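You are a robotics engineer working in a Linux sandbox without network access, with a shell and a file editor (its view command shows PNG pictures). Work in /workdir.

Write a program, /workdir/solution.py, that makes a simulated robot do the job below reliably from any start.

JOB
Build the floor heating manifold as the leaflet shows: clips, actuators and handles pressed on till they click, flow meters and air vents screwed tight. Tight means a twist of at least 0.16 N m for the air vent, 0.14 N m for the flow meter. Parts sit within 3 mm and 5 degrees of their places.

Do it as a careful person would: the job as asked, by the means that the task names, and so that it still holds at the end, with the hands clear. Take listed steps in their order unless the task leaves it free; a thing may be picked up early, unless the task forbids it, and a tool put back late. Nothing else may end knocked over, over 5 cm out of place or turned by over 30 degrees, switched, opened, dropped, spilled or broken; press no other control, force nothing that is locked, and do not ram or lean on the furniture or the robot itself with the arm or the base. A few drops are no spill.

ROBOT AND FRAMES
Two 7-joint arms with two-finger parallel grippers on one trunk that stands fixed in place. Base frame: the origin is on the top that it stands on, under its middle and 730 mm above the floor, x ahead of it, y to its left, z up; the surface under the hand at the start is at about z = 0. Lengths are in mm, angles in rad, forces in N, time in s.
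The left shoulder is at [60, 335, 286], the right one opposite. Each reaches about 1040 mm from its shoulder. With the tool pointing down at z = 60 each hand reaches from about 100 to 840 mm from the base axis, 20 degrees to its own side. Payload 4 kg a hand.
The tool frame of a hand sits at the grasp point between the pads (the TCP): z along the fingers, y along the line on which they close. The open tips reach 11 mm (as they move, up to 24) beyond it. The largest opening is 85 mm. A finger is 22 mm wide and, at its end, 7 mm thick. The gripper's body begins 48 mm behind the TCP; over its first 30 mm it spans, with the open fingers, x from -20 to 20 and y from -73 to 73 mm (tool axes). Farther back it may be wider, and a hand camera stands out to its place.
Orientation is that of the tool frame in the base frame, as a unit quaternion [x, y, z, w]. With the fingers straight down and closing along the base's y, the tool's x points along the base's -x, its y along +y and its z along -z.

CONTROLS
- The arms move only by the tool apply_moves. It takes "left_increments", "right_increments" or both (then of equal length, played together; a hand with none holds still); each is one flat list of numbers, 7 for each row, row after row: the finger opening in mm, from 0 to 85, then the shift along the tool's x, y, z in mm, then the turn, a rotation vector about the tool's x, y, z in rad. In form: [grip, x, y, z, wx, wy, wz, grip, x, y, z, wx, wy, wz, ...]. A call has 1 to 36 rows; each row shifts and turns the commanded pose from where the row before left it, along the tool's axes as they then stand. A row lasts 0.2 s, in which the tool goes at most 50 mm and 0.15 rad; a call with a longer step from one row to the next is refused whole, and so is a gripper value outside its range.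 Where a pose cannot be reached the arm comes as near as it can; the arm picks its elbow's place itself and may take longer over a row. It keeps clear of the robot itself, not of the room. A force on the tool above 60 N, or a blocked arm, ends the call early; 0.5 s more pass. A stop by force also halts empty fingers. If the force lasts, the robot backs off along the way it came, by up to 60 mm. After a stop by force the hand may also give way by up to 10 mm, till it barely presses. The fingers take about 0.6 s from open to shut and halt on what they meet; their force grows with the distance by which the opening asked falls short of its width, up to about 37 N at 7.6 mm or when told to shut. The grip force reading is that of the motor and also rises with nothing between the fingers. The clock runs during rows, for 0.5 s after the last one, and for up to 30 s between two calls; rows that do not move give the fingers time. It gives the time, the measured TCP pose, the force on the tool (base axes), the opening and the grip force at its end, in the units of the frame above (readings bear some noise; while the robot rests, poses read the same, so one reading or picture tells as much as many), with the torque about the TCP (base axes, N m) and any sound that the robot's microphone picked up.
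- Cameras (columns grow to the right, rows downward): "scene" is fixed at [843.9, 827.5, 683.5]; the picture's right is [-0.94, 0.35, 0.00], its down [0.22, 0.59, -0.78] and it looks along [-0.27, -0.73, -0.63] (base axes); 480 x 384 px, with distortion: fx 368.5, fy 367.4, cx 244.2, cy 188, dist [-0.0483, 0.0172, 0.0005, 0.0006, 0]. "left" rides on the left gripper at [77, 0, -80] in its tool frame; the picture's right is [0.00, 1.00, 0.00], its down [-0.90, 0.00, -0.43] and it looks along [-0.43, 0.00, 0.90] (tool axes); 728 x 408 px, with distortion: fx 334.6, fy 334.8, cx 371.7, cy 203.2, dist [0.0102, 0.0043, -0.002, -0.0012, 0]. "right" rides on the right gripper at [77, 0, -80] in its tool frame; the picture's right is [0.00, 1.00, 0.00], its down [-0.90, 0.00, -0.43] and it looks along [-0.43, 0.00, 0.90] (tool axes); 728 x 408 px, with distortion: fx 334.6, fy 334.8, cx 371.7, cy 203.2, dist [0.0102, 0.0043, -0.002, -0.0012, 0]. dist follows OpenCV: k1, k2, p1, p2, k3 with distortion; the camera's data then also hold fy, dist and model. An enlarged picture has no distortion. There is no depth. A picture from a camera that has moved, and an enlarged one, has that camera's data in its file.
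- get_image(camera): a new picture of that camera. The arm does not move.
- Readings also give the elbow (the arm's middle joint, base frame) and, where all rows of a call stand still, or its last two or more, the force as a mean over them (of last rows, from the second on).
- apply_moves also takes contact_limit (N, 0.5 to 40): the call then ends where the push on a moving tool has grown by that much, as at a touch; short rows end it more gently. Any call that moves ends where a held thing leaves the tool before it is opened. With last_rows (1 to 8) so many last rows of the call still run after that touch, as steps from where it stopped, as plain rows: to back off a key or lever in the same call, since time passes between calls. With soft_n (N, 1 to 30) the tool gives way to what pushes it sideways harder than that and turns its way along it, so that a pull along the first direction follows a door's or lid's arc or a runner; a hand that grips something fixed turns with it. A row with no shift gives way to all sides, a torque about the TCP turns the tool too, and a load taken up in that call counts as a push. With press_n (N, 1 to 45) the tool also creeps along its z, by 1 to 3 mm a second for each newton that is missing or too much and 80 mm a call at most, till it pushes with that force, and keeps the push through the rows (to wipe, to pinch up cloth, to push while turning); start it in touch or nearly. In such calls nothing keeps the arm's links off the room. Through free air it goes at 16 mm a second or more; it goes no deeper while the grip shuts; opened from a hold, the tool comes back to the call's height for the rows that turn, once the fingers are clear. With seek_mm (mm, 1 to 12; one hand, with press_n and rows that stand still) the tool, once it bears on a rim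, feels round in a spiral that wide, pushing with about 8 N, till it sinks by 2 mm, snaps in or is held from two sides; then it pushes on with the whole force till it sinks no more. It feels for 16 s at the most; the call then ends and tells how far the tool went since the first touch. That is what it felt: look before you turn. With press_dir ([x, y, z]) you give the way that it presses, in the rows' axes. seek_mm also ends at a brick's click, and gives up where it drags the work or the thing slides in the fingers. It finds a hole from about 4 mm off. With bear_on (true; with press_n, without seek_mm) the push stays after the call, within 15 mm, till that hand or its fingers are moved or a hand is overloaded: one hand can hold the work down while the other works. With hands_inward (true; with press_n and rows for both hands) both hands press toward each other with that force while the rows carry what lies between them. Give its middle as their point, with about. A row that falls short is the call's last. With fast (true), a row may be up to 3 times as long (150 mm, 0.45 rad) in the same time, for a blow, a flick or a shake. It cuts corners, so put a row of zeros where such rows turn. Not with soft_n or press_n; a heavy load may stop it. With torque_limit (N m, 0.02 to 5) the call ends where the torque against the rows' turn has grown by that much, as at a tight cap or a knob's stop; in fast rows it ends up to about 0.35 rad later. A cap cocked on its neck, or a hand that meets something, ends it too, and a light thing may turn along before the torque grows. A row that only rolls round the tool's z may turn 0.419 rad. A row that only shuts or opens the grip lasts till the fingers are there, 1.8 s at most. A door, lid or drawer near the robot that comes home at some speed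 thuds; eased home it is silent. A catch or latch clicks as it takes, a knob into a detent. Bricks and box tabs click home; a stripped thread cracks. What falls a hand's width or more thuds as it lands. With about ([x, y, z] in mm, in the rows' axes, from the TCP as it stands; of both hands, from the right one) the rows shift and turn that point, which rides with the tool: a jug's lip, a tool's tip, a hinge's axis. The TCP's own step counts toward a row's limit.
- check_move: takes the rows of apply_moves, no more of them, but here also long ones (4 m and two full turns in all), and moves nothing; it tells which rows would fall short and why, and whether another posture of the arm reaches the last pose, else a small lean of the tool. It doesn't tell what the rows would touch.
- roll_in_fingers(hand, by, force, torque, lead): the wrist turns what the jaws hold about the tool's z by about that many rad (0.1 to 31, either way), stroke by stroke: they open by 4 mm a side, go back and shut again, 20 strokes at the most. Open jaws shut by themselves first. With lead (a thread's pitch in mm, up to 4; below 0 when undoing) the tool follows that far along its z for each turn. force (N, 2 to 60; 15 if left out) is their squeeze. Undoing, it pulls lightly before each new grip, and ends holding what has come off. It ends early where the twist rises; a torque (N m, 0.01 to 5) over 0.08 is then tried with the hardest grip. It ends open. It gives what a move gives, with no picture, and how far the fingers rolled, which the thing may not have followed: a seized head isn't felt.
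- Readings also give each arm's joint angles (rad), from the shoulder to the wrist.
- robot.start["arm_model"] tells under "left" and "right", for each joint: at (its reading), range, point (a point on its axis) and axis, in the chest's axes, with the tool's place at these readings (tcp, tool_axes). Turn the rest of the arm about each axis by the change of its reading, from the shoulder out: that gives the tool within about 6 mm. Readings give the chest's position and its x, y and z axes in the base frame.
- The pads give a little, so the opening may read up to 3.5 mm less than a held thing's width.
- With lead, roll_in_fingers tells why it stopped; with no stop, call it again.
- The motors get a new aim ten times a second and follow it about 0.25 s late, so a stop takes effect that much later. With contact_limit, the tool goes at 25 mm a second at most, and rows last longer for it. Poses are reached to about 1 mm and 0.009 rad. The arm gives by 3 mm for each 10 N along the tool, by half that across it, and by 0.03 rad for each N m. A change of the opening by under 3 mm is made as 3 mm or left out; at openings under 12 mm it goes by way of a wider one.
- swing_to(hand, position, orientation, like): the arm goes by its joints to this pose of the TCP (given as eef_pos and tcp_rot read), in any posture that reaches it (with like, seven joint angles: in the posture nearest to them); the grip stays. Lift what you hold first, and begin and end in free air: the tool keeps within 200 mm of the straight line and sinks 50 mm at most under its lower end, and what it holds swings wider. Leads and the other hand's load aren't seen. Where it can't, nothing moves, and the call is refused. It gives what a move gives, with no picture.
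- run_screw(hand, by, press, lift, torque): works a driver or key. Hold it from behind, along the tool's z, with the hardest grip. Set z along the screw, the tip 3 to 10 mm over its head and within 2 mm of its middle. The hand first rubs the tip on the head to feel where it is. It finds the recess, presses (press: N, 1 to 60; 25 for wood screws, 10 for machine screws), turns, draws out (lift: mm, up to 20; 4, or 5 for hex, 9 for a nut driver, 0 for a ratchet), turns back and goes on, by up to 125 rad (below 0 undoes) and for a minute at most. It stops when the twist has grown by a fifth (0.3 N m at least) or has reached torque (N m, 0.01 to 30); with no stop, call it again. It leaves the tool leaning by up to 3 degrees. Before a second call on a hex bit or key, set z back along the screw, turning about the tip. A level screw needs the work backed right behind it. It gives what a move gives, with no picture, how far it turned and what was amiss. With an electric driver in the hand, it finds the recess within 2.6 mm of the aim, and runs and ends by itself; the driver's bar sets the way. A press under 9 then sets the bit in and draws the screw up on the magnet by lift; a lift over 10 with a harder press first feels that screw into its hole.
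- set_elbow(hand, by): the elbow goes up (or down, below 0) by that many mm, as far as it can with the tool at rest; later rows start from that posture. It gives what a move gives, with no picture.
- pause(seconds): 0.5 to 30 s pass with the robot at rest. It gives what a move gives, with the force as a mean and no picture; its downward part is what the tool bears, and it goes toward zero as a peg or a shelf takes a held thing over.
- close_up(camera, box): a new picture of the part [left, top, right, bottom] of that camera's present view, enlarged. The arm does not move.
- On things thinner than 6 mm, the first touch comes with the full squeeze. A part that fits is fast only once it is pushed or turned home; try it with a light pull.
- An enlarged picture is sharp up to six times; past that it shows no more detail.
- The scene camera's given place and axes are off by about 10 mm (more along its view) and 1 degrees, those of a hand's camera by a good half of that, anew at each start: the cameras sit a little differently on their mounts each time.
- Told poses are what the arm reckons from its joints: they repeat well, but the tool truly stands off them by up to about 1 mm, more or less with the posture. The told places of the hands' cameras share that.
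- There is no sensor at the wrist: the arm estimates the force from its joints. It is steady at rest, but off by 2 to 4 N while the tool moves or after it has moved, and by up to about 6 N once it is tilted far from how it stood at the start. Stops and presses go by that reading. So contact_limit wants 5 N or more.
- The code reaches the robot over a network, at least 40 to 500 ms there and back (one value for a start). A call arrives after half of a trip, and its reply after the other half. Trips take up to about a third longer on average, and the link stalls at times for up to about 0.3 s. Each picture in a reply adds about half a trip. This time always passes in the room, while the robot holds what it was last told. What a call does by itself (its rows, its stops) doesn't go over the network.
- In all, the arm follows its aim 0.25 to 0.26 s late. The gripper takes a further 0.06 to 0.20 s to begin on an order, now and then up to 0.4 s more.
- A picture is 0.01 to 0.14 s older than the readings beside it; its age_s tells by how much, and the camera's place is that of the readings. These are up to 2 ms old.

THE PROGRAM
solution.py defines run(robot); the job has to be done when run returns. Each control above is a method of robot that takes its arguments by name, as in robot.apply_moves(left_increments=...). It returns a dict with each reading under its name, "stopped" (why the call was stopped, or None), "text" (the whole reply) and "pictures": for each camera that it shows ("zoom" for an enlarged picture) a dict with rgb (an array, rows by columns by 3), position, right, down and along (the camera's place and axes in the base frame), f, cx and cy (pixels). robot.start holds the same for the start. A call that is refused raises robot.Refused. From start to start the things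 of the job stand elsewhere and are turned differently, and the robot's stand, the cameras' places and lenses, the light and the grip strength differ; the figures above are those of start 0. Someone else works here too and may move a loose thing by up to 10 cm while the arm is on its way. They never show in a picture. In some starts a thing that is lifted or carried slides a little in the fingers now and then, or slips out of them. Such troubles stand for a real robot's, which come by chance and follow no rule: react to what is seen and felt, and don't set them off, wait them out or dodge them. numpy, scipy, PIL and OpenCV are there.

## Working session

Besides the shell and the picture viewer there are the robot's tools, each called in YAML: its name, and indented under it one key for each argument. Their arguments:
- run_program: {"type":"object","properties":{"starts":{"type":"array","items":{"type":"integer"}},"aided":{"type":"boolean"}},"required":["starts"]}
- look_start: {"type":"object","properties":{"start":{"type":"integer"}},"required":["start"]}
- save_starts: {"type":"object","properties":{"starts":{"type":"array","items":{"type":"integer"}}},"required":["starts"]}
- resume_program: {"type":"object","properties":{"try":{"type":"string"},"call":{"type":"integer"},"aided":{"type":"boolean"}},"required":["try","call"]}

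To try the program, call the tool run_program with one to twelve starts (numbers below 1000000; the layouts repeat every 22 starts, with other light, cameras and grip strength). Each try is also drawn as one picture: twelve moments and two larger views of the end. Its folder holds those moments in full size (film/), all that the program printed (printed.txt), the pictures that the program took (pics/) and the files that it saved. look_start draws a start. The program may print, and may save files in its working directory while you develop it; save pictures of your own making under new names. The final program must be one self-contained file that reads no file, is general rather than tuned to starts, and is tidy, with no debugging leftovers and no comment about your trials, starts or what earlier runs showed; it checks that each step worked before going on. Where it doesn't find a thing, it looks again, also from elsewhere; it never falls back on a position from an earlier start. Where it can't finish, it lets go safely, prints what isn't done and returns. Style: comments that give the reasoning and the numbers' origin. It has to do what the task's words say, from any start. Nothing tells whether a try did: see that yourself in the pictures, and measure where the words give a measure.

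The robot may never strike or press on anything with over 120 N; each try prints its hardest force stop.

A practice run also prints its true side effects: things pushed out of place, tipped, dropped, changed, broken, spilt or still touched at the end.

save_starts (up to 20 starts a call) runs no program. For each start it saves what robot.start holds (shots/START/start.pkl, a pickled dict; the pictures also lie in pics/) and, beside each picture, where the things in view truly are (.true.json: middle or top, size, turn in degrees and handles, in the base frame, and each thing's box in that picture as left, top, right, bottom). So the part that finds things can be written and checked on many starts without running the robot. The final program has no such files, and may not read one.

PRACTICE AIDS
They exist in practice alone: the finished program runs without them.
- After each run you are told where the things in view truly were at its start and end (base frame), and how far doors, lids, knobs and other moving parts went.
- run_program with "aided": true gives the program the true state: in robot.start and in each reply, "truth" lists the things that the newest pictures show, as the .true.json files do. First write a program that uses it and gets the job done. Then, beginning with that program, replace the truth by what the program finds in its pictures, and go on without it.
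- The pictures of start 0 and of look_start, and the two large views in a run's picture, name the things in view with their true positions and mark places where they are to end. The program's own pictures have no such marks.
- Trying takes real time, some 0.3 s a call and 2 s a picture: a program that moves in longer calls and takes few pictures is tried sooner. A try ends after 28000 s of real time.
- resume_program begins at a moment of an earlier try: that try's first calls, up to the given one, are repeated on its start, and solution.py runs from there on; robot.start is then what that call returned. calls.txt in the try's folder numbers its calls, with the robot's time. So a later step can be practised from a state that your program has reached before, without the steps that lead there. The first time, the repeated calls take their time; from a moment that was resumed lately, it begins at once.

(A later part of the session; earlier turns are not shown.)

```bash
cd /workdir && cat dev/60_job.py
```

```text
# ---------------------------------------------------------------------------------------------
# The job.
# ---------------------------------------------------------------------------------------------

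@dataclasses.dataclass
class Seat:
    """Where a part goes: at which bar, how far along it, and how high its underside is over the bar's top."""

    kind: Kind
    bar: str
    x: float
    height: float

    def __str__(self):
        return f'{self.kind.name} at {self.x:.0f} mm on the {BARS[self.bar].name}'


SEATS = ([Seat(CLIP, bar, x, -22.3) for bar in BAR_Y for x in (-SADDLE_X, SADDLE_X)]
         + [Seat(METER, 'red', x, 4) for x in PORTS_X]
         + [Seat(VENT, bar, VENT_X, 4) for bar in BAR_Y]
         + [Seat(ACTUATOR, 'blue', x, 4) for x in PORTS_X]
         + [Seat(HANDLES[bar], bar, SPINDLE_X, 6) for bar in BAR_Y]
         + [Seat(THERMOMETERS[bar], bar, POCKET_X, 3) for bar in BAR_Y])

# The wrist's twist reads to about 0.05 N m, so the twist asked for lies well over what counts as tight.
TIGHT = {METER: 0.14 + 0.11, VENT: 0.16 + 0.11}
LANE = -125  # the kit's y along the manifold's front, clear of the plate
ATTEMPTS = 12  # at each step


class Job:
    def __init__(self, robot):
        self.robot, self.bench = robot, None
        self.arms = [Arm(robot, 'left'), Arm(robot, 'right')]
        self.busy = list(self.arms)  # the arms that aren't parked
        self.bars_to_do, self.to_do = list(BAR_Y), list(SEATS)

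    # ----- Moving about -----

    def relief(self):
        return Relief(self.bench, self.bench.besides()) if self.bench and self.bench.bars else Unseen

    def park(self, arm):
        """Takes an arm up and out to its own side."""
        if arm in self.busy:
            yaw = np.clip(arm.sign * wrap(yaw_of(arm.aim @ DOWN) - arm.sign * 2.5) + 2.5, 0.5, 4) * arm.sign
            arm.fly(self.relief(), shift(380, 560 * arm.sign, 330) @ turn(Z, yaw) @ DOWN)
            self.busy.remove(arm)

    def use(self, arm):
        for other in self.arms:
            if other is not arm:
                self.park(other)
        self.busy = [arm]
        return arm

    def hover(self, arm, relief, T, least=45):
        """Goes to above a pose, where the hand and its load are clear of all that is near."""
        top = raised(T, max(relief.rise(T, arm.points) + 14, least))
        self.use(arm).fly(relief, top, T, by_way_of=self.detour(arm.aim @ arm.load.T, top @ arm.load.T) if arm.load else ())
        return top[2, 3] - T[2, 3]

    def detour(self, start, end):
        """Points to carry a part past.  Over the manifold it could fall out of reach, and off the mat it would roll away."""
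        bench = self.bench
        (x0, y0, z), (x1, y1, _) = bench.local([start[:3, 3], end[:3, 3]])
        ways = [[], [(x1, LANE)], [(x0, y1)], [(x1, y0)]] + [[(x, LANE), (x1, LANE)] for x in (x0, -270, 215)] + [[(x0, LANE)]]

        def risk(way):
            points = apply(bench.frame, polyline([(x, y, z) for x, y in [(x0, y0), *way, (x1, y1)]]))
            return (1 + 3 * ~bench.within(points, MAT, 30) + 6 * bench.within(points, MANIFOLD)).sum() + 6 * len(way)

        return [apply(bench.frame, (x, y, z)) for x, y in min(ways, key=risk)]

    # ----- Looking -----

    def view(self, arm, point, distance, yaw):
        relief, options = self.relief(), []
        for off in (0, -0.3, 0.3, -0.6, 0.6, -1, 1):
            options += [(cost + 2 * abs(off), T) for cost, T in viewpoints(arm, relief, point, distance, [yaw + off])]
        if not options:
            raise Stuck('a place is out of sight')
        self.use(arm).fly(relief, min(options, key=lambda option: option[0])[1])
        return arm.look()

    def views_round(self, arm, x, y, distance, quarters):
        """Pictures of a place in the kit's frame, with the hand turned outward by so many quarter turns."""
        point, ahead = apply(self.bench.frame, (x, y, MAT_TOP)), yaw_of(self.bench.frame) - np.pi / 2
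        return [self.view(arm, point, distance, ahead + arm.sign * quarter * np.pi / 2) for quarter in quarters]

    def survey(self):
        """Finds the plate, calibrates the cameras on it, and finds all the rest."""
        for arm in self.arms:
            arm.slide(raised(arm.aim, max(330 - arm.aim[2, 3], 1)))
        wide, plates = {}, []
        for arm in self.arms:
            places = ((480, 0), (480, 220 * arm.sign), (480, -180 * arm.sign), (640, 0), (330, 0))
            sightings = (find_plate(self.view(arm, np.array([x, y, 0]), 460, 0.4 * arm.sign)) for x, y in places)
            plate = plates[0] if plates else next(filter(None, sightings), None)
            if not plate:
                raise Stuck('the plate is nowhere to be seen')
            self.bench = Bench(plate)
            views = self.views_round(arm, 0, -40, 430, (0, 1, 2))
            seen = [(view, plate) for view in views if (plate := find_plate(view))]
            if len(seen) < 2:
                raise Stuck('the plate shows too badly to calibrate on')
            plate, _ = calibrate(*zip(*seen))
            wide[arm] = views + self.views_round(arm, 330 * arm.sign, -20, 430, (3, 2, 1, 0))
            fit(plate, wide[arm], (3, 2, 2, 1.5, 1, 0.8, 0.6, 0.5), LEVEL, calibrate=True)
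            plates.append(plate)
        views = sum(wide.values(), [])
        for view in views:
            view.forget()
        fit(plates[0], views, doubt=LEVEL)
        self.bench = bench = Bench(plates[0])
        bench.furniture.append(find_leaflet(views, bench))
        for arm in self.arms:
            arm.to_leaflet = inv(bench.furniture[-1].T @ turn(X, SHEET_SLOPE))
        middle = [view for arm in self.arms for view in wide[arm][:3]]
        on_rests = [(x, y, BAR_ON_RESTS - 15, 0, 0, 0) for x, y in ((-30, -230), (30, -100))]
        bench.bars = {colour: find_bar(colour, middle, bench, *on_rests) for colour in BAR_Y}
        for bar in bench.bars.values():
            bar.checked = bar.quality > GOOD
        for arm in self.arms:
            self.update(wide[arm][3:], apply(bench.frame, (400 * arm.sign, 0, 0)), 350)
        self.update(middle, bench.frame[:3, 3], 280)
        # Now that nothing is in doubt below, closer pictures settle how each camera is tilted.
        for arm in self.arms[::-1]:
            close = [self.views_round(arm, x * arm.sign, -30, 220, [quarter])[0] for x, quarter in ((110, 0.5), (-60, 2))]
            fit(Thing(PLATE, bench.plate.T), wide[arm] + close, (1.5, 1, 0.8, 0.6, 0.5), LEVEL, calibrate=True)

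    def update(self, views, centre, radius, doubted=()):
        """Brings what is known of the loose parts near a point up to date from new pictures.

        Parts that are still plainly where they were stay; the doubted ones must also beat other poses.
        """
        bench = self.bench
        views = [view.without([*bench.bars.values(), *bench.fitted]) for view in views]
        near = [t for t in bench.loose if np.linalg.norm((t.middle - centre)[:2]) < radius and sum(v.sees(t.middle[None])[0] for v in views) > 1]
        for thing in near:
            refine(thing, [v for v in views if v.sees(thing.middle[None])[0]], bench.besides(thing, bench.woodwork))
        rivals = [t for t in near if t.quality < SURE or t in doubted]
        bench.loose = [t for t in bench.loose if t not in rivals]
        kinds = list(dict.fromkeys(seat.kind for seat in self.to_do))
        found = find_parts(views, bench, centre, radius, bench.besides(bench.woodwork), kinds, rivals)
        for thing in near + found:
            settle(thing, bench)
        # There are no more parts than seats; of more, the least sure are gone from there or never were.
        things = sorted(bench.loose + found, key=lambda t: -t.quality)
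        bench.loose = [t for kind in kinds for t in [t for t in things if t.kind is kind][:1 + sum(s.kind is kind for s in self.to_do)]]

    def views_of(self, point):
        """Close pictures of a place from three sides."""
        relief, views = self.relief(), []
        options = {arm: viewpoints(arm, relief, point, 200, np.radians(np.arange(0, 360, 30))) for arm in self.arms}
        arm = min(self.arms, key=lambda arm: sum(sorted([cost for cost, _ in options[arm]] + [9] * 16)[:16]) - 6 * (arm in self.busy))
        if not options[arm]:
            raise Stuck('a place is out of sight')
        self.use(arm).fingers(85)
        for _ in range(3):
            def cost(option):
                apart = [angle_between((option[1] @ Camera.TOLD)[:3, 2], view.pose[:3, 2]) for view in views]
                return option[0] + 0.1 * np.abs(arm.posture(option[1])[0] - arm.joints).sum() + 8 * sum(max(0.75 - a, 0) for a in apart)

            arm.fly(relief, min(options[arm], key=cost)[1])
            views.append(arm.look())
        return views

    def inspect(self, point, doubted=(), radius=110):
        views = self.views_of(point)
        self.update(views, point, radius, doubted)
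        for thing in self.bench.loose:
            thing.checked = np.linalg.norm((thing.middle - point)[:2]) < 25 or thing.checked
        return views

    def candidates(self, kind):
        """The loose parts of a kind, but for those that a close look has hardly borne out."""
        return [t for t in self.bench.loose if t.kind is kind and (t.quality > FAIR or not t.checked)]

    def search(self, kind, thorough):
        """Looks for a missing part, over the whole table."""
        places = [(x, y, 330, 230) for x in (330, -330, 0, -560) for y in (-130, 110)] if thorough else [(x, -20, 400, 350) for x in (330, -360, 0)]
        for x, y, distance, radius in places:
            point = apply(self.bench.frame, (x, y, 0))
            arm = min(self.arms, key=lambda arm: np.linalg.norm(point - arm.shoulder))
            self.use(arm).fingers(85)
            with contextlib.suppress(Stuck):
                self.update(self.views_round(arm, x, y, distance, (0, 1, 2, 3)), point, radius)
            if self.candidates(kind):
                return

    # ----- Taking and putting down -----

    def grip(self, arm, thing, grasp):
        bench, kind = self.bench, thing.kind
        thing.checked = False
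        self.use(arm).fingers(grasp.opening)
        height = self.hover(arm, self.relief(), thing.T @ grasp.tool)
        # A last look, in the posture of the grasp, takes out the arm's own error and shows if the thing was moved.
        seen = Thing(kind, thing.T)
        refine(seen, [arm.look(thing.middle, 2 * kind.shape.radius + 50)], bench.besides(thing, bench.woodwork), doubt=LEVEL)
        moved = not is_same(kind, seen.T, thing.T, 4, 0.15)
        if seen.quality < (SURE + 0.05 if moved else GOOD + 0.05):
            raise Stuck(f'the {kind.name} is not where it was')
        thing.T = seen.T
        if moved and not any(g.opening == grasp.opening for g in Planner(bench, self.arms, thing).free([grasp])):
            raise Stuck(f'the {kind.name} has moved too near to something')
        T = raised(thing.T @ grasp.tool, 0.6)  # the arm ends a descent about that much low
        if not arm.is_at(raised(T, height), 2):
            arm.slide(raised(T, height))
        if not arm.slide(T, 4, contact_limit=8) and arm.tool[2, 3] > T[2, 3] + 1.5:
            raise Stuck(f'the hand met something on its way down to the {kind.name}')
        arm.fingers(0)
        if abs(arm.opening - grasp.width) > grasp.slack:
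            arm.fingers(grasp.opening)
            raise Stuck(f'the fingers missed the {kind.name}')
        # The pads centre the thing between them; the other ways it stays as far off as the tool is.
        off = (inv(arm.tool) @ thing.T @ grasp.tool)[:3, 3] * [1, 0, 1]
        arm.load = Thing(kind, shift(*off) @ inv(grasp.tool))
        arm.grasp = dataclasses.replace(grasp, width=min(grasp.width, arm.opening + 1))
        bench.loose = [t for t in bench.loose if t is not thing]
        if (way_out := bench.way_out(thing))[:3, 3].any():
            arm.slide(raised(way_out @ arm.aim, 1.5), 2.5, contact_limit=10)

    def check_load(self, arm, hangs=False):
        """Looks whether the load still sits in the fingers as it was taken; if it slid, notes how it sits now.

        One picture hardly tells distance, but a load that hangs straight down can only have slid along the fingers.
        """
        load = arm.load
        view = arm.look(apply(arm.tool, load.middle), 2 * load.kind.shape.radius + 30)
        view.tool = np.eye(4)
        doubt = np.array([0.2, 0.3, 4, 0.01, 0.01, 0.01] if hangs else [3, 0.5, 3, 0.01, 0.15, 0.01])
        trials = [Thing(load.kind, shift(*down * arm.tool[2, :3] * [-1, 0, -1]) @ load.T) for down in (0, 4, 8, -5)]
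        seen = max(trials, key=lambda t: refine(t, [view], doubt=doubt) - 0.01 * np.linalg.norm(t.middle - load.middle))
        if seen.quality > GOOD and not is_same(load.kind, seen.T, load.T, 1.8, 0.06):
            load.T = seen.T

    def put_down(self, arm, T, by_touch=False):
        """Sets the load down with the tool at about T; by_touch, wherever it meets the ground."""
        goal = T @ inv(arm.grasp.tool)
        height = self.hover(arm, self.relief(), T, 25)
        self.check_load(arm)
        T = goal @ inv(arm.load.T)
        if arm.slide(raised(T, 7), 4, contact_limit=8) or by_touch:
            arm.slide(raised(T, -10 if by_touch else -1.5), 1, contact_limit=5)
        if arm.tool[2, 3] > T[2, 3] + 5 and not by_touch:
            raise Stuck(f'something is in the way of the {arm.load.kind.name}')
        thing = Thing(arm.load.kind, arm.tool @ arm.load.T)
        settle(thing, self.bench)
        thing.quality, thing.checked = SURE, thing.tilt < 0.1 and not by_touch  # what lies may roll
        self.bench.loose.append(thing)
        self.let_go(arm, max(Relief(self.bench, [thing]).rise(arm.tool, hand_points(arm.grasp.opening)) + 15, height))

    def let_go(self, arm, height):
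        arm.load = None
        arm.fingers(arm.grasp.opening)
        if not arm.is_at(arm.aim, 1.2):  # what was left of a push has let the tool spring forward
            arm.aim = arm.tool
        arm.slide(raised(arm.aim, height), 12)

    def recover(self):
        """After a mishap: puts down what a hand still holds, lifts it clear, and looks for what it lost."""
        for arm in list(self.busy):
            if arm.load and arm.load.kind not in LOOSE:
                arm.slide(raised(arm.aim, -60), 2.5, contact_limit=8)
                self.bench.bars[arm.load.kind.colour].T = arm.tool @ arm.load.T
                self.let_go(arm, 60)
            # What was lost may lie anywhere round the fingers, so they go straight up.
            arm.slide(raised(arm.aim, np.clip(self.relief().rise(arm.aim, arm.points) + (70 if arm.lost else 15), 1, 150)), 8)
            if arm.load:
                self.put_aside(arm)
            elif arm.lost:
                lost, arm.lost = arm.lost, None
                self.look_for(lost)

    def put_aside(self, arm):
        thing = Thing(arm.load.kind, arm.tool @ arm.load.T)
        ups = np.vstack([thing.kind.ready, thing.kind.sides])
< truncated lines 280-285 >
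...     if T is None:
            raise Stuck(f'there is no free place for the {thing.kind.name}')
        self.put_down(arm, T, by_touch=True)

    def look_for(self, lost):
        """Looks below where a thing left the fingers; over its seat, it may have dropped onto that."""
        if lost.kind not in LOOSE:
            self.bench.bars[lost.kind.colour].T = lost.T
            return
        views, seat = self.inspect(lost.middle * [1, 1, 0] + 30 * Z, radius=160), self.to_do[0]
        if seat.kind is lost.kind and np.linalg.norm((lost.T - self.home(seat))[:2, 3]) < 40:
            part = self.on_seat(seat, views)
            self.bench.loose += [part] * part.checked

    def on_seat(self, seat, views):
        """The part that best fits some pictures on or just over a seat."""
        part = max((Thing(seat.kind, raised(self.home(seat), z)) for z in (0, 5, 10, 16)), key=lambda t: refine(t, views, self.bench.fixed))
        part.checked = bool(part.quality > FAIR + 0.05)
        return part

    # ----- Getting a part ready -----

    def fetch(self, seat):
        """Gets a part for a seat into a hand, upright and held from above; gives that arm."""
        bench, kind = self.bench, seat.kind
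        for _ in range(12):
            for thorough in (False, True, True):
                if not self.candidates(kind):
                    self.search(kind, thorough)
            things = self.candidates(kind) or [t for t in bench.loose if t.kind is kind]
            if not things:
                raise Hopeless(f'no {kind.name} is to be found')
            thing = min(things, key=lambda t: self.effort(t, seat)) if len(things) > 1 else things[0]
            if not thing.checked:
                self.inspect(thing.middle, [thing])
                continue
            picks = self.top_picks(Planner(bench, self.arms, thing), seat)
            if picks:
                _, arm, grasp = picks[0]
                self.grip(arm, thing, grasp)
                return arm
            self.shift_part(thing, self.home(seat)[:3, 3])
        raise Stuck(f'no {kind.name} could be stood up')

    def shift_part(self, thing, toward):
        """Does the next thing toward having a part upright on a free place.

        That is to move it, or else a neighbour that is in the way, or else either with a rough grasp.
        """
        near = sorted(self.bench.loose, key=lambda t: np.linalg.norm(t.middle - thing.middle))[:4]
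        near = [t for t in near if np.linalg.norm(t.middle - thing.middle) < 110]
        for plan, part in itertools.product((Planner.next_move, Planner.rough_move), near):
            if move := plan(Planner(self.bench, self.arms, part), toward if part is thing else part.middle):
                if not part.checked:
                    return self.inspect(part.middle, [part])
                _, arm, grasp, T = move
                self.grip(arm, part, grasp)
                return self.put_aside(arm) if T is None else self.put_down(arm, T)
        thing.checked = False
        raise Stuck(f'there is no way to take the {thing.kind.name}')

    def clear_site(self):
        """Takes away the parts that the bars' ends would lie on or cover."""
        bench = self.bench
        self.inspect(apply(bench.frame, (SPINDLE_X, 0, 30)))
        for _ in range(12):
            sites = [((-242, 180), (y - 38, y + 38)) for y in BAR_Y.values()]
            things = [t for t in bench.loose if t.quality > FAIR and any(bench.within(apply(t.T, t.kind.shape.corners), site).any() for site in sites)]
            if not things:
                return
            self.shift_part(things[0], things[0].middle)

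    def top_picks(self, planner, seat):
        def also(arm, grasp):
            T = planner.thing.T @ grasp.tool
            turning = np.abs(arm.posture(T)[0] - arm.joints).sum()
            return self.tool_at_seat(arm, T, seat)[0] + 0.05 * turning + 0.6 * (arm not in self.busy)

        up = planner.thing.T[2, :3]
        return planner.picks(top_grasps(seat.kind, up), also) if up[2] > np.cos(np.arccos(seat.kind.ready[0, 2]) + 0.45) else []

    def tool_at_seat(self, arm, taken, seat):
        """The cost and the pose of holding a part at its seat, closing across the bar; a dial keeps its turn."""
        weight = 10 if seat.kind in THERMOMETERS.values() else 0.1
        poses = [self.home(seat) @ shift(z=seat.kind.hold[0]) @ turn(Z, a) @ DOWN for a in (0, np.pi)]
        return min(((arm.cost(raised(T, 60), T) + weight * angle_between(T[:3, 0], taken[:3, 0]), T) for T in poses), key=lambda o: o[0])

    def effort(self, thing, seat):
        """About how hard a part is to get at.  A doubtful one comes last, and one that fell into the manifold first."""
        planner = Planner(self.bench, self.arms, thing)
        plan = (0,) if self.top_picks(planner, seat) else planner.move(seat.kind.ready, self.home(seat)[:3, 3]) or (20 + thing.tilt,)
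        return plan[0] + 100 * max(SURE - thing.quality, 0) - 3 * thing.checked - 25 * self.bench.within(thing.middle, MANIFOLD, -20)

    # ----- Fitting -----

    def carrier(self, seat):
        """What a part goes on, and where on that.  A clip goes by its saddle, as a bar may lie a mm or two along."""
        if seat.kind is CLIP:
            return self.bench.plate, shift(seat.x, BAR_Y[seat.bar], BAR_IN_SADDLES + seat.height - PLATE_TOP)
        return self.bench.bars[seat.bar], shift(seat.x, 0, seat.height)

    def home(self, seat):
        carrier, place = self.carrier(seat)
        return carrier.T @ place

    def take_bar(self, colour, home):
        bench = self.bench
        bar = bench.bars[colour]
        if not bar.checked:  # it was dropped or laid badly, and may lie any way near where it was last
            y = bench.local(bar.middle)[1]
            self.use(self.busy[0]).fingers(85)
            views = self.views_round(self.busy[0], -28, y, 360, (0, 1, 2, 3))
            refine(bar, views, spreads=(8, 5, 3, 2, 1.2, 0.8, 0.5))
            found = find_bar(colour, views, bench, (-40, y - 80, 28, -2, -0.12, -0.25), (40, y + 80, 85, 2, 0.12, 0.25))
            bar = bench.bars[colour] = max(bar, found, key=lambda t: t.quality)
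        options = []
        for grasp in itertools.islice(Planner(bench, self.arms, bar).free(bar_grasps(bar)), 12):
            squared = TUBE @ tip_onto(grasp.tool[:3, 2], -Z) @ inv(TUBE) @ grasp.tool
            options += [(grasp.cost + arm.cost(bar.T @ grasp.tool, raised(home @ squared, 40), home @ squared) - (arm in self.busy), arm, grasp, squared)
                        for arm in self.arms]
        cost, arm, grasp, squared = min(options, key=lambda option: option[0], default=[UNREACHABLE] * 4)
        if cost > UNREACHABLE - 2:
            raise Stuck(f'there is no way to take the {bar.kind.name}')
        self.grip(arm, bar, grasp)
        arm.load.T = arm.load.T @ grasp.tool @ inv(squared)
        return arm

    def lay_bar(self, colour):
        """Lifts a bar into its saddles.  It weighs 8 N, so it goes slowly and just clear of what lies below."""
        bench, home = self.bench, self.bench.frame @ shift(0, BAR_Y[colour], BAR_IN_SADDLES)
        arm = self.take_bar(colour, home)
        bar = bench.bars[colour]
        relief, points = Relief(bench, bench.besides(bar)), arm.points
        way = inv(arm.aim) @ home @ inv(arm.load.T)
        poses = [arm.aim @ nudge(x) for x in np.linspace(np.zeros(6), [*way[:3, 3], *rotvec(way)], 34)]
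        poses = [raised(T, max(relief.rise(T, points) + 14, 0)) for T in poses]
        arm.slide(poses[0], 5)
        arm.trace(poses[1:], contact_limit=15)
        self.check_load(arm)
        T = home @ inv(arm.load.T)
        arm.slide(raised(T, max(arm.tool[2, 3] - T[2, 3], 24)), 5)  # its underside clears the saddles' cheeks from 18 mm on
        arm.slide(raised(T, -5), 2.5, contact_limit=8)
        arm.slide(raised(arm.aim, -1))
        self.let_go(arm, 100)
        bar.T = home
        refine(bar, [arm.look()], doubt=LEVEL, spreads=(5, 3, 2, 1.2, 0.8, 0.5))
        if bar.quality < GOOD or not is_same(bar.kind, bar.T, home, 1.8, 0.02):
            raise Stuck(f'the {bar.kind.name} lies off its place')

    def seat_in(self, view, seat, part):
        """A seat's pose as one picture shows it, which takes out the arm's error in that posture."""
        carrier, place = self.carrier(seat)
        others = [t for t in (*self.bench.bars.values(), *self.bench.fitted, part) if t is not carrier]
        trials = [Thing(carrier.kind, carrier.T @ shift(x)) for x in (0, -2, 2)]
        shares = [fit(trial, [view], (2, 1.5, 1, 0.7, 0.5, 0.5), np.array([1.5, 1.5, 0.2, 0.001, 0.001, 0.002]), others) for trial in trials]
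        return trials[np.argmax(np.add(shares, (0.05, 0, 0)))].T @ place

    def mount(self, arm, seat):
        """Puts the part in a hand on its seat and makes it fast."""
        bench, kind, load, home = self.bench, seat.kind, arm.load, self.home(seat)
        load.T = load.T @ arm.grasp.tool @ inv(top_grasps(kind)[0].tool)  # the same pose, but for the part's symmetry
        arm.grasp = top_grasps(kind)[0]
        T, relief = self.tool_at_seat(arm, arm.aim, seat)[1], self.relief()
        spin = inv(home) @ T @ inv(arm.grasp.tool)
        height = self.hover(arm, relief, T, 30)
        self.check_load(arm, hangs=True)
        T = self.seat_in(arm.look(home[:3, 3], 150), seat, Thing(kind, arm.tool @ load.T)) @ spin @ inv(load.T)
        if not arm.slide(raised(T, 22), 5, contact_limit=8):  # no stud or pocket stands over 17 mm high
            raise Stuck(f'something is in the way of the {kind.name}')
        arm.clicked = False
        arm.slide(raised(T, -2), 1.6, contact_limit=5)
        if kind in TIGHT:
            self.screw(arm, T, TIGHT[kind])
        elif kind in THERMOMETERS.values():
            arm.stay(2, press_n=5)  # it is a loose fit
            self.seek(arm, T, 5)
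        else:
            self.press(arm, T)
        self.let_go(arm, height + 5)
        self.confirm(arm, seat)
        bench.fitted.append(Thing(kind, home))

    def confirm(self, arm, seat):
        """Looks whether a part has stayed on its seat; in doubt, from three more sides."""
        home = self.home(seat)
        view = arm.look(home[:3, 3], 150)
        home = self.seat_in(view, seat, Thing(seat.kind, home))
        part = Thing(seat.kind, home)
        refine(part, [view], self.bench.fixed, doubt=np.array([0.5, 0.5, 3, 0.03, 0.03, 0.1]))
        if part.quality < FAIR or not is_same(seat.kind, part.T, home, 2.5, 0.07):
            part = self.on_seat(seat, self.views_of(home[:3, 3]))
            if part.quality < GOOD or not is_same(seat.kind, part.T, home, 3, 0.09):
                self.bench.loose += [part] * part.checked
                raise Stuck(f'the {seat.kind.name} does not sit on its seat')

    def seek(self, arm, T, gap):
        """If a part stops more than gap mm above its place: presses lightly, and then feels round for the seat."""
        def is_high(more=0):
            return arm.tool[2, 3] > T[2, 3] + gap + more

        if is_high():
            arm.stay(2, press_n=6)
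            if is_high():
                arm.stay(3, press_n=9, seek_mm=3)  # a wider circle would lever the bar out of its clips
            missed = is_high(0.9)
            arm.stay(2, press_n=2)
            if missed:
                raise Stuck(f'the {arm.load.kind.name} does not find its seat')

    def press(self, arm, T):
        """Presses a part on, harder and harder, till it clicks."""
        self.seek(arm, T, 3.5)
        for force in (25, 36, 45):
            if not arm.clicked:
                arm.stay(5, press_n=force)
        if not arm.clicked:  # the force reads up to 4 N high; 3 mm more of the arm's give make 10 N
            arm.play([(0, 0, 1, 0, 0, 0)] * 3 + [np.zeros(6)] * 2)
        arm.stay(5, press_n=2)
        if not arm.clicked:
            raise Stuck(f'the {arm.load.kind.name} does not click')

    def screw(self, arm, T, torque):
        """Turns a part till the twist rises to torque.  Its thread has three turns of 1.5 mm: 18.8 rad."""
        self.seek(arm, T, 6)
        total = 0
        for _ in range(4):
            angle, tight = arm.roll(31, torque=torque, lead=1.5)
            total += angle
            if tight and total > 16:
                return
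            if total > 30:
                break
        for _ in range(2):  # it has jammed or never caught, so it comes off again
            arm.roll(-12, lead=-1.5)
        raise Stuck(f'the {arm.load.kind.name} does not go tight')

    def press_again(self, seat):
        """Presses on a fitted clip with the shut fingers."""
        arm, (_, T) = min(((arm, self.tool_at_seat(arm, arm.aim, seat)) for arm in self.arms), key=lambda o: o[1][0] - (o[0] in self.busy))
        T = raised(T, tip_of(0))
        self.use(arm).fingers(0)
        height = self.hover(arm, self.relief(), T, 20)
        arm.slide(raised(T, -2), 2.5, contact_limit=5)
        arm.stay(5, press_n=42)
        arm.slide(raised(arm.aim, height + 12), 6)

    def persist(self, what, step):
        """Does a step, with new attempts after mishaps."""
        for attempt in range(ATTEMPTS):
            try:
                if attempt:
                    self.recover()
                return step()
            except Stuck as why:
                print(f'{what}: {why}')
        raise Hopeless(f'{what}: gave up')

    def work(self):
        if not self.bench:
            self.persist('survey', self.survey)
        if len(self.bars_to_do) == 2:
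            self.persist('clearing', self.clear_site)
        for colour in list(self.bars_to_do):
            self.persist(BARS[colour].name, lambda: self.lay_bar(colour))
            self.bars_to_do.remove(colour)
        self.bench.reserved = (-280, 220), (LANE, 130)
        for seat in list(self.to_do):
            self.persist(seat, lambda: self.mount(self.fetch(seat), seat))
            self.to_do.remove(seat)
            if any(arm.popped for arm in self.arms):  # a clip was heard to let go
                for clip in (s for s in SEATS if s.kind is CLIP and s not in self.to_do):
                    self.persist(clip, lambda: self.press_again(clip))
                for arm in self.arms:
                    arm.popped = False

    def leave(self):
        """Puts down what a hand may still hold, and takes both hands away."""
        with contextlib.suppress(Stuck):
            if any(arm.load for arm in self.arms):
                self.recover()
        for arm in self.arms:
            with contextlib.suppress(Stuck):
                self.park(arm)


def run(robot):
    job = Job(robot)
    try:
        job.work()
    except (Stuck, Hopeless) as why:
        print(why)
    job.leave()
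    undone = [BARS[colour].name for colour in job.bars_to_do] + [str(seat) for seat in job.to_do]
    print('Not done: ' + '; '.join(undone) if undone else 'The manifold is built.')
```

```bash
cd /workdir && sed -n 276,288p dev/60_job.py && cat dev/50_plan.py
```

```text
    def put_aside(self, arm):
        thing = Thing(arm.load.kind, arm.tool @ arm.load.T)
        ups = np.vstack([thing.kind.ready, thing.kind.sides])
        _, across, along = arm.load.T[:3, :3] @ ups.T  # best is the hand upright and closing along the level
        arm.grasp = dataclasses.replace(arm.grasp, tool=inv(arm.load.T), up=ups[(along + np.abs(across)).argmin()])
        planner = Planner(self.bench, self.arms, thing)
        spots = [spot for spot in planner.spots(arm, thing.middle) if np.linalg.norm((spot[1] - thing.middle)[:2]) > 50]
        T = planner.put_downs(arm, arm.grasp, spots)[0] if spots else None
        if T is None:
            raise Stuck(f'there is no free place for the {thing.kind.name}')
        self.put_down(arm, T, by_touch=True)

# ---------------------------------------------------------------------------------------------
# Planning.  A part is fitted with a grip from straight above.  One that lies is first stood up: it
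# is taken with the hand leaning one way, and put down with the hand leaning the other way.
# ---------------------------------------------------------------------------------------------

@dataclasses.dataclass
class Grasp:
    tool: np.ndarray  # in the part's frame
    width: float
    opening: int
    cost: float = 0.0
    up: np.ndarray = None  # the part's direction that points up once it is put down
    slack: float = 3.2  # how far from that width the fingers may halt


def top_grasps(kind, up=Z):
    """The grasps with which a part is fitted; best are those that close along the level while up points up."""
    height, width, opening = kind.hold
    tools = [shift(z=height) @ turn(Z, a) @ DOWN for a in np.arange(0, 2 * np.pi, np.pi / (12 if kind.fold == ROUND else 1))]
    return sorted((Grasp(tool, width, opening, 3 * abs(up @ tool[:3, 1])) for tool in tools), key=lambda grasp: grasp.cost)


def bar_grasps(bar):
    """Grasps across a bar's tube, best at its balance, which the valve puts 28 mm off its middle.

    They are best deep, so that a bar that slides down stays between the fingers, and square to the
    tube; but the closing fingers square up a bar that lies rolled by up to 0.6 rad against them.
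    """
    roll = np.arctan2(bar.T[2, 1], bar.T[2, 2])
    return sorted((Grasp(TUBE @ shift(x) @ turn(X, off) @ shift(z=height) @ turn(Z, a) @ DOWN, 30, opening,
                         abs(x + 28) / 15 + height / 20 + 5 * abs(off) + 2 * abs(roll + off) + opening / 60, slack=13)
                   for x in (-28, -46, -10) for off in np.arange(-4, 5) * 0.15 if abs(roll + off) < 0.9
                   for height in (-3, 3, 10, 17, 21) for opening in (52, 66, 82) for a in (0, np.pi)), key=lambda grasp: grasp.cost)


def lowest(corners, directions):
    return (corners @ np.transpose(directions)).min(0)


def turning_grasps(thing, ups, ground):
    """Grasps that clear the ground both as a part lies now and with one of ups pointing up."""
    kind, now, found = thing.kind, thing.T[2, :3], []
    floors = lowest(kind.shape.corners, ups)
    sideways, deep = np.meshgrid(np.arange(-12, 13, 4), np.arange(-8, 25, 1.0), indexing='ij')
    for line, width, patch in kind.pinches:
        slope, tip, opening = abs(line @ now), tip_of(width), int(width) + 16
        if slope > 0.65:
            continue
        hand = np.vstack([box_corners(boxes).reshape(-1, 3) for boxes in (finger_boxes(width), finger_boxes(opening))]
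                         + [box_corners(HAND_BOXES + [[-6] * 3, [6] * 3]).reshape(-1, 3)])
        for y, lean in itertools.product((line, -line), np.radians(np.arange(-65, 66, 5))):
            z = apply(turn(y, lean), unit((line @ now) * line - now))
            R = np.column_stack([np.cross(y, z), y, z])
            tilts, slopes = np.arccos(np.clip(-ups @ z, -1, 1)), np.abs(ups @ y)
            k = (tilts + 2 * slopes).argmin()
            if tilts[k] > 1.2 or slopes[k] > 0.3:
                continue
            # The pads are 22 wide and 37 long, and a part is safe only 1 mm within their rim.
            places = patch.mean(0) + sideways[..., None] * R[:, 0] + (deep[..., None] - tip) * z
            on_pad = (patch - places[..., None, :]) @ R
            held = (np.abs(on_pad[..., 0]) < 10) & (np.abs(on_pad[..., 2] - tip + 18.5) < 17.5)
            spread = np.hypot(*(np.where(held, on_pad[..., i], -99).max(2) - np.where(held, on_pad[..., i], 99).min(2) for i in (0, 2)))
            spread *= held.any(2)
            centre = (held @ patch) / np.maximum(held.sum(2), 1)[..., None]
            clear = np.minimum(places @ now + lowest(hand, [now @ R]) + thing.T[2, 3] - ground,
                               places @ ups[k] + lowest(hand, [ups[k] @ R]) - floors[k])
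            costs = (0.25 * np.maximum(14 - spread, 0) + 0.03 * np.abs(sideways) + 0.4 * np.maximum(3.5 - clear, 0)
                     + 0.03 * np.linalg.norm(centre - kind.shape.middle, axis=2)
                     + 0.1 * np.maximum(np.where(held, on_pad[..., 2], 99).min(2) - tip + 9, 0)
                     + UNREACHABLE * ((spread < 5) | (clear < HEADROOM + 0.1)))
            costs += 8 / width + 3 * (slope + slopes[k]) + 2 * sum(max(a - 0.5, 0) ** 2 for a in (abs(lean), tilts[k]))
            # Shallower grasps than the best are kept as well, for where something is in the fingers' way.
            found += [Grasp(pose(places[i, j], R), width, opening, costs[i, j], ups[k])
                      for i, best in enumerate(costs.argmin(1)) for j in range(best, -1, -2) if costs[i, j] < UNREACHABLE]
    return sorted(found, key=lambda grasp: grasp.cost)


def rough_grasps(thing, frame):
    """Grasps along any level line, for a part in a tight place; it may turn between the closing fingers."""
    found = []
    for yaw, lean in itertools.product(np.radians(np.arange(0, 360, 15)), np.radians(np.arange(-30, 31, 10))):
        tool = inv(thing.T) @ pose(thing.middle, frame[:3, :3]) @ turn(Z, yaw) @ turn(Y, lean) @ DOWN
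        skin = apply(inv(tool), thing.kind.shape.skin)
        for sideways in (0, -6, 6, -12, 12):
            strip = skin[np.abs(skin[:, 0] - sideways) < 13]
            for deep in range(18, -12, -3):  # how far past the part's middle the pads reach
                held = strip[strip[:, 2] < deep + 2]
                if len(held) < 20 or held[:, 2].min() > deep - 5 or np.ptp(held[:, 1]) < 0.9 * np.ptp(strip[:, 1]):
                    break
                low, high = held[:, 1].min(), held[:, 1].max()
                a, b = held[held[:, 1] < low + 1][:, ::2], held[held[:, 1] > high - 1][:, ::2]  # where the pads touch it
                askew = np.maximum(a.min(0) - b.max(0), b.min(0) - a.max(0)).clip(0).sum() / (high - low)
                width = 4 * int((high - low) / 4 + 1)
                cost = 4 * askew + abs(sideways) / 10 + 2 * lean ** 2 + max(6 - deep, 0) / 4
                found.append(Grasp(tool @ shift(sideways, (low + high) / 2, deep - tip_of(width)), width, width + 14, cost, slack=width - 2))
    return sorted(found, key=lambda grasp: grasp.cost)


def only_pads_touch(kind, grasp):
    """Whether the rest of a part keeps clear of the closing fingers and of the palm."""
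    boxes = np.vstack([finger_boxes(w) for w in (grasp.width + 2, grasp.opening)] + [HAND_BOXES]) + [[-2, 0, -2], [2, 0, 2]]
    q = apply(inv(grasp.tool), kind.shape.skin)[:, None]
    return not ((q > boxes[:, 0]) & (q < boxes[:, 1])).all(2).any()


def crowding(room):
    """The cost of a margin: parts are placed to about a mm, so 2 mm is the least that will do."""
    return np.interp(room, [0, 2, 4, 6, 9], [UNREACHABLE, 2.5, 0.9, 0.3, 0])


class Planner:
    """Ways to take one thing and to put it down, among the others as they now stand."""

    def __init__(self, bench, arms, thing):
        self.bench, self.arms, self.thing = bench, arms, thing
        self.others = Relief(bench, bench.besides(thing))
        self.all = Relief(bench, bench.besides(thing) + [thing])
        self.way_out = bench.way_out(thing)

    def free(self, grasps):
        """Yields the grasps with room for the open and the closed fingers, at a narrower opening if need be."""
        for first in range(0, len(grasps), 200):
            found = []
            for width, opening in {(grasp.width, grasp.opening) for grasp in grasps[first:first + 200]}:
                group = [grasp for grasp in grasps[first:first + 200] if (grasp.width, grasp.opening) == (width, opening)]
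                poses = np.array([self.thing.T @ grasp.tool for grasp in group])
                shut = self.others.room(poses, hand_points(int(width)))
                if self.way_out[:3, 3].any():
                    shut = np.minimum(shut, self.others.room(self.way_out @ poses, hand_points(int(width))))
                for size in (opening, opening - 6):
                    room = np.minimum(shut, self.all.room(poses, hand_points(size)))
                    found += [dataclasses.replace(grasp, opening=size, cost=grasp.cost + cost)
                              for grasp, cost in zip(group, crowding(room)) if cost < UNREACHABLE]
            yield from sorted(found, key=lambda grasp: grasp.cost)

    def picks(self, grasps, also=lambda arm, grasp: 0):
        """(cost, arm, grasp) for the best grasps that an arm can reach, best first."""
        found, easy = [], {}
        for grasp in grasps:
            way = grasp.tool[:3, :3].tobytes()
            if way not in easy:
                easy[way] = [arm for arm in self.arms if arm.cost(self.thing.T @ grasp.tool) < UNREACHABLE]
        for grasp in self.free([grasp for grasp in grasps if easy[grasp.tool[:3, :3].tobytes()]]):
            if only_pads_touch(self.thing.kind, grasp):
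                T = self.thing.T @ grasp.tool
                for arm in easy[grasp.tool[:3, :3].tobytes()]:
                    cost = grasp.cost + arm.cost(raised(T, 60), T) + also(arm, grasp)
                    found += [(cost, arm, grasp)] * bool(cost < UNREACHABLE)
            if len(found) >= 150:
                break
        return sorted(found, key=lambda pick: pick[0])

    def spots(self, arm, toward):
        """(cost, point) for free places on level ground, well within reach and on the way to a point."""
        bench = self.bench
        points = apply(bench.frame, [(x, y, 0) for x in range(-560, 440, 20) for y in range(-220, 200, 20)])
        on_mat, near_mat = (bench.within(points, MAT, margin) for margin in (32, -32))
        points[:, 2] = MAT_TOP * on_mat
        room, reach = self.others.elbow_room(points), np.linalg.norm((points - arm.shoulder)[:, :2], axis=1)
        way = sum(np.linalg.norm((points - end)[:, :2], axis=1) for end in (self.thing.middle, toward))
        costs = way / 200 + np.maximum(75 - room, 0) / 12 + np.maximum(np.abs(reach - 480) - 100, 0) / 40
        costs += 2.0 * ~on_mat + 0.6 * ~bench.within(points, MAT, 60)  # what slips or topples there may roll off the table
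        costs[(near_mat & ~on_mat) | (room < 42) | bench.within(points, bench.reserved)] = UNREACHABLE
        best = []
        for i in np.argsort(costs):
            if costs[i] < UNREACHABLE and len(best) < 14 and all(np.linalg.norm(points[i] - p) > 35 for _, p in best):
                best.append((costs[i], points[i]))
        return best

    def put_downs(self, arm, grasp, spots):
        """The best tool pose to let go at, with the grasp's side up, and its cost."""
        kind = self.thing.kind
        rest = tip_onto(grasp.up, Z) @ shift(*-kind.shape.middle)
        rest = raised(rest, -apply(rest, kind.shape.corners)[:, 2].min())
        yaws = np.radians(np.arange(0, 360, 15))
        poses = np.concatenate([level_poses(point, yaws) @ rest for _, point in spots])
        tools = poses @ grasp.tool
        costs = np.repeat([cost for cost, _ in spots], len(yaws)) + 2 * crowding(self.others.room(tools, hand_points(grasp.opening)) - 3)
        picked = arm.posture(self.thing.T @ grasp.tool)[0]
        for i in np.flatnonzero(costs < UNREACHABLE):
            joints, cost = arm.posture(tools[i])
            costs[i] += cost + 0.15 * np.abs(joints - picked).sum() + 3 * (joints[5] * picked[5] < 0)  # a flip takes a high swing
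        if grasp.up[2] < 0.9:
            costs[costs < UNREACHABLE] += self.taking_again(Thing(kind, rest), poses[costs < UNREACHABLE])
        for i in np.argsort(costs)[:20]:
            if costs[i] < UNREACHABLE and arm.cost(raised(tools[i], 60), tools[i]) < UNREACHABLE:
                return tools[i], costs[i]
        return None, UNREACHABLE

    def taking_again(self, lying, poses):
        """For poses in which a part lies one and the same way, the cost of the grasp that has to follow."""
        kind, up = lying.kind, lying.T[2, :3]
        costs, tried = np.full(len(poses), UNREACHABLE), []
        for grasp in top_grasps(kind, up) if (kind.ready @ up).max() > 0.99 else turning_grasps(lying, kind.ready, 0):
            if len(poses) and len(tried) < 6 and not any(np.allclose(R, grasp.tool[:3, :3]) for R in tried) and only_pads_touch(kind, grasp):
                tried.append(grasp.tool[:3, :3])
                tools = poses @ grasp.tool
                more = grasp.cost + crowding(self.others.room(tools, hand_points(grasp.opening)) - 3)
                for i in np.flatnonzero(more < costs):
                    costs[i] = min(costs[i], more[i] + min(arm.cost(tools[i]) for arm in self.arms))
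        return costs

    def move(self, ups, toward):
        """(cost, arm, grasp, tool pose to let go at) that leaves the thing on a free place with one of ups up."""
        ground = self.bench.ground(apply(self.thing.T, self.thing.kind.shape.corners)).min()
        picks = self.picks(turning_grasps(self.thing, ups, ground))
        spots = {arm: self.spots(arm, toward) for arm in self.arms}
        plans, tried = [], []
        for cost, arm, grasp in picks:
            if spots[arm] and len(plans) < 3 and len(tried) < 12 and not any(a is arm and np.allclose(R, grasp.tool[:3, :3]) for a, R in tried):
                tried.append((arm, grasp.tool[:3, :3]))
                T, more = self.put_downs(arm, grasp, spots[arm])
                plans += [(cost + more, arm, grasp, T)] * bool(more < UNREACHABLE)
        return min(plans, key=lambda plan: plan[0], default=None)

    def next_move(self, toward):
        """The move that stands the thing up, or else one that lays it where that is easier."""
        stand = self.move(self.thing.kind.ready, toward)
        if stand and stand[0] < 10:
            return stand
        lay = self.move(self.thing.kind.sides, toward)
        return lay if lay and (not stand or lay[0] + 4 < stand[0]) else stand

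    def rough_move(self, _):
        """A move that only gets the thing out; where it is put down is left open."""
        return next((pick + (None,) for pick in self.picks(rough_grasps(self.thing, self.bench.frame))), None)


def sight(point, distance, yaw, lean=(0, 0, 0)):
    """The tool's pose from which the camera looks straight at a point."""
    return shift(*point) @ turn(lean) @ turn(Z, yaw) @ DOWN @ shift(*-apply(Camera.TOLD, distance * Z))


def viewpoints(arm, relief, point, distance, yaws):
    """(cost, pose) from which an arm can look at a point; it leans in or out where it has to."""
    outward, found = np.cross(unit((point - arm.shoulder) * [1, 1, 0]), Z), []
    for yaw in yaws:
        for lean in (0, 0.2, -0.2, 0.4, -0.4, 0.6, 0.8):
            for back in (0, 40, 80, 140, 200):
                T = sight(point, distance + back, yaw, lean * outward)
                if relief.rise(T, hand_points(85)) < -25:
                    cost = arm.cost(T) + 2 * abs(lean) + back / 80
                    found += [(cost, T)] * bool(cost < UNREACHABLE)
                    break
    return found
```

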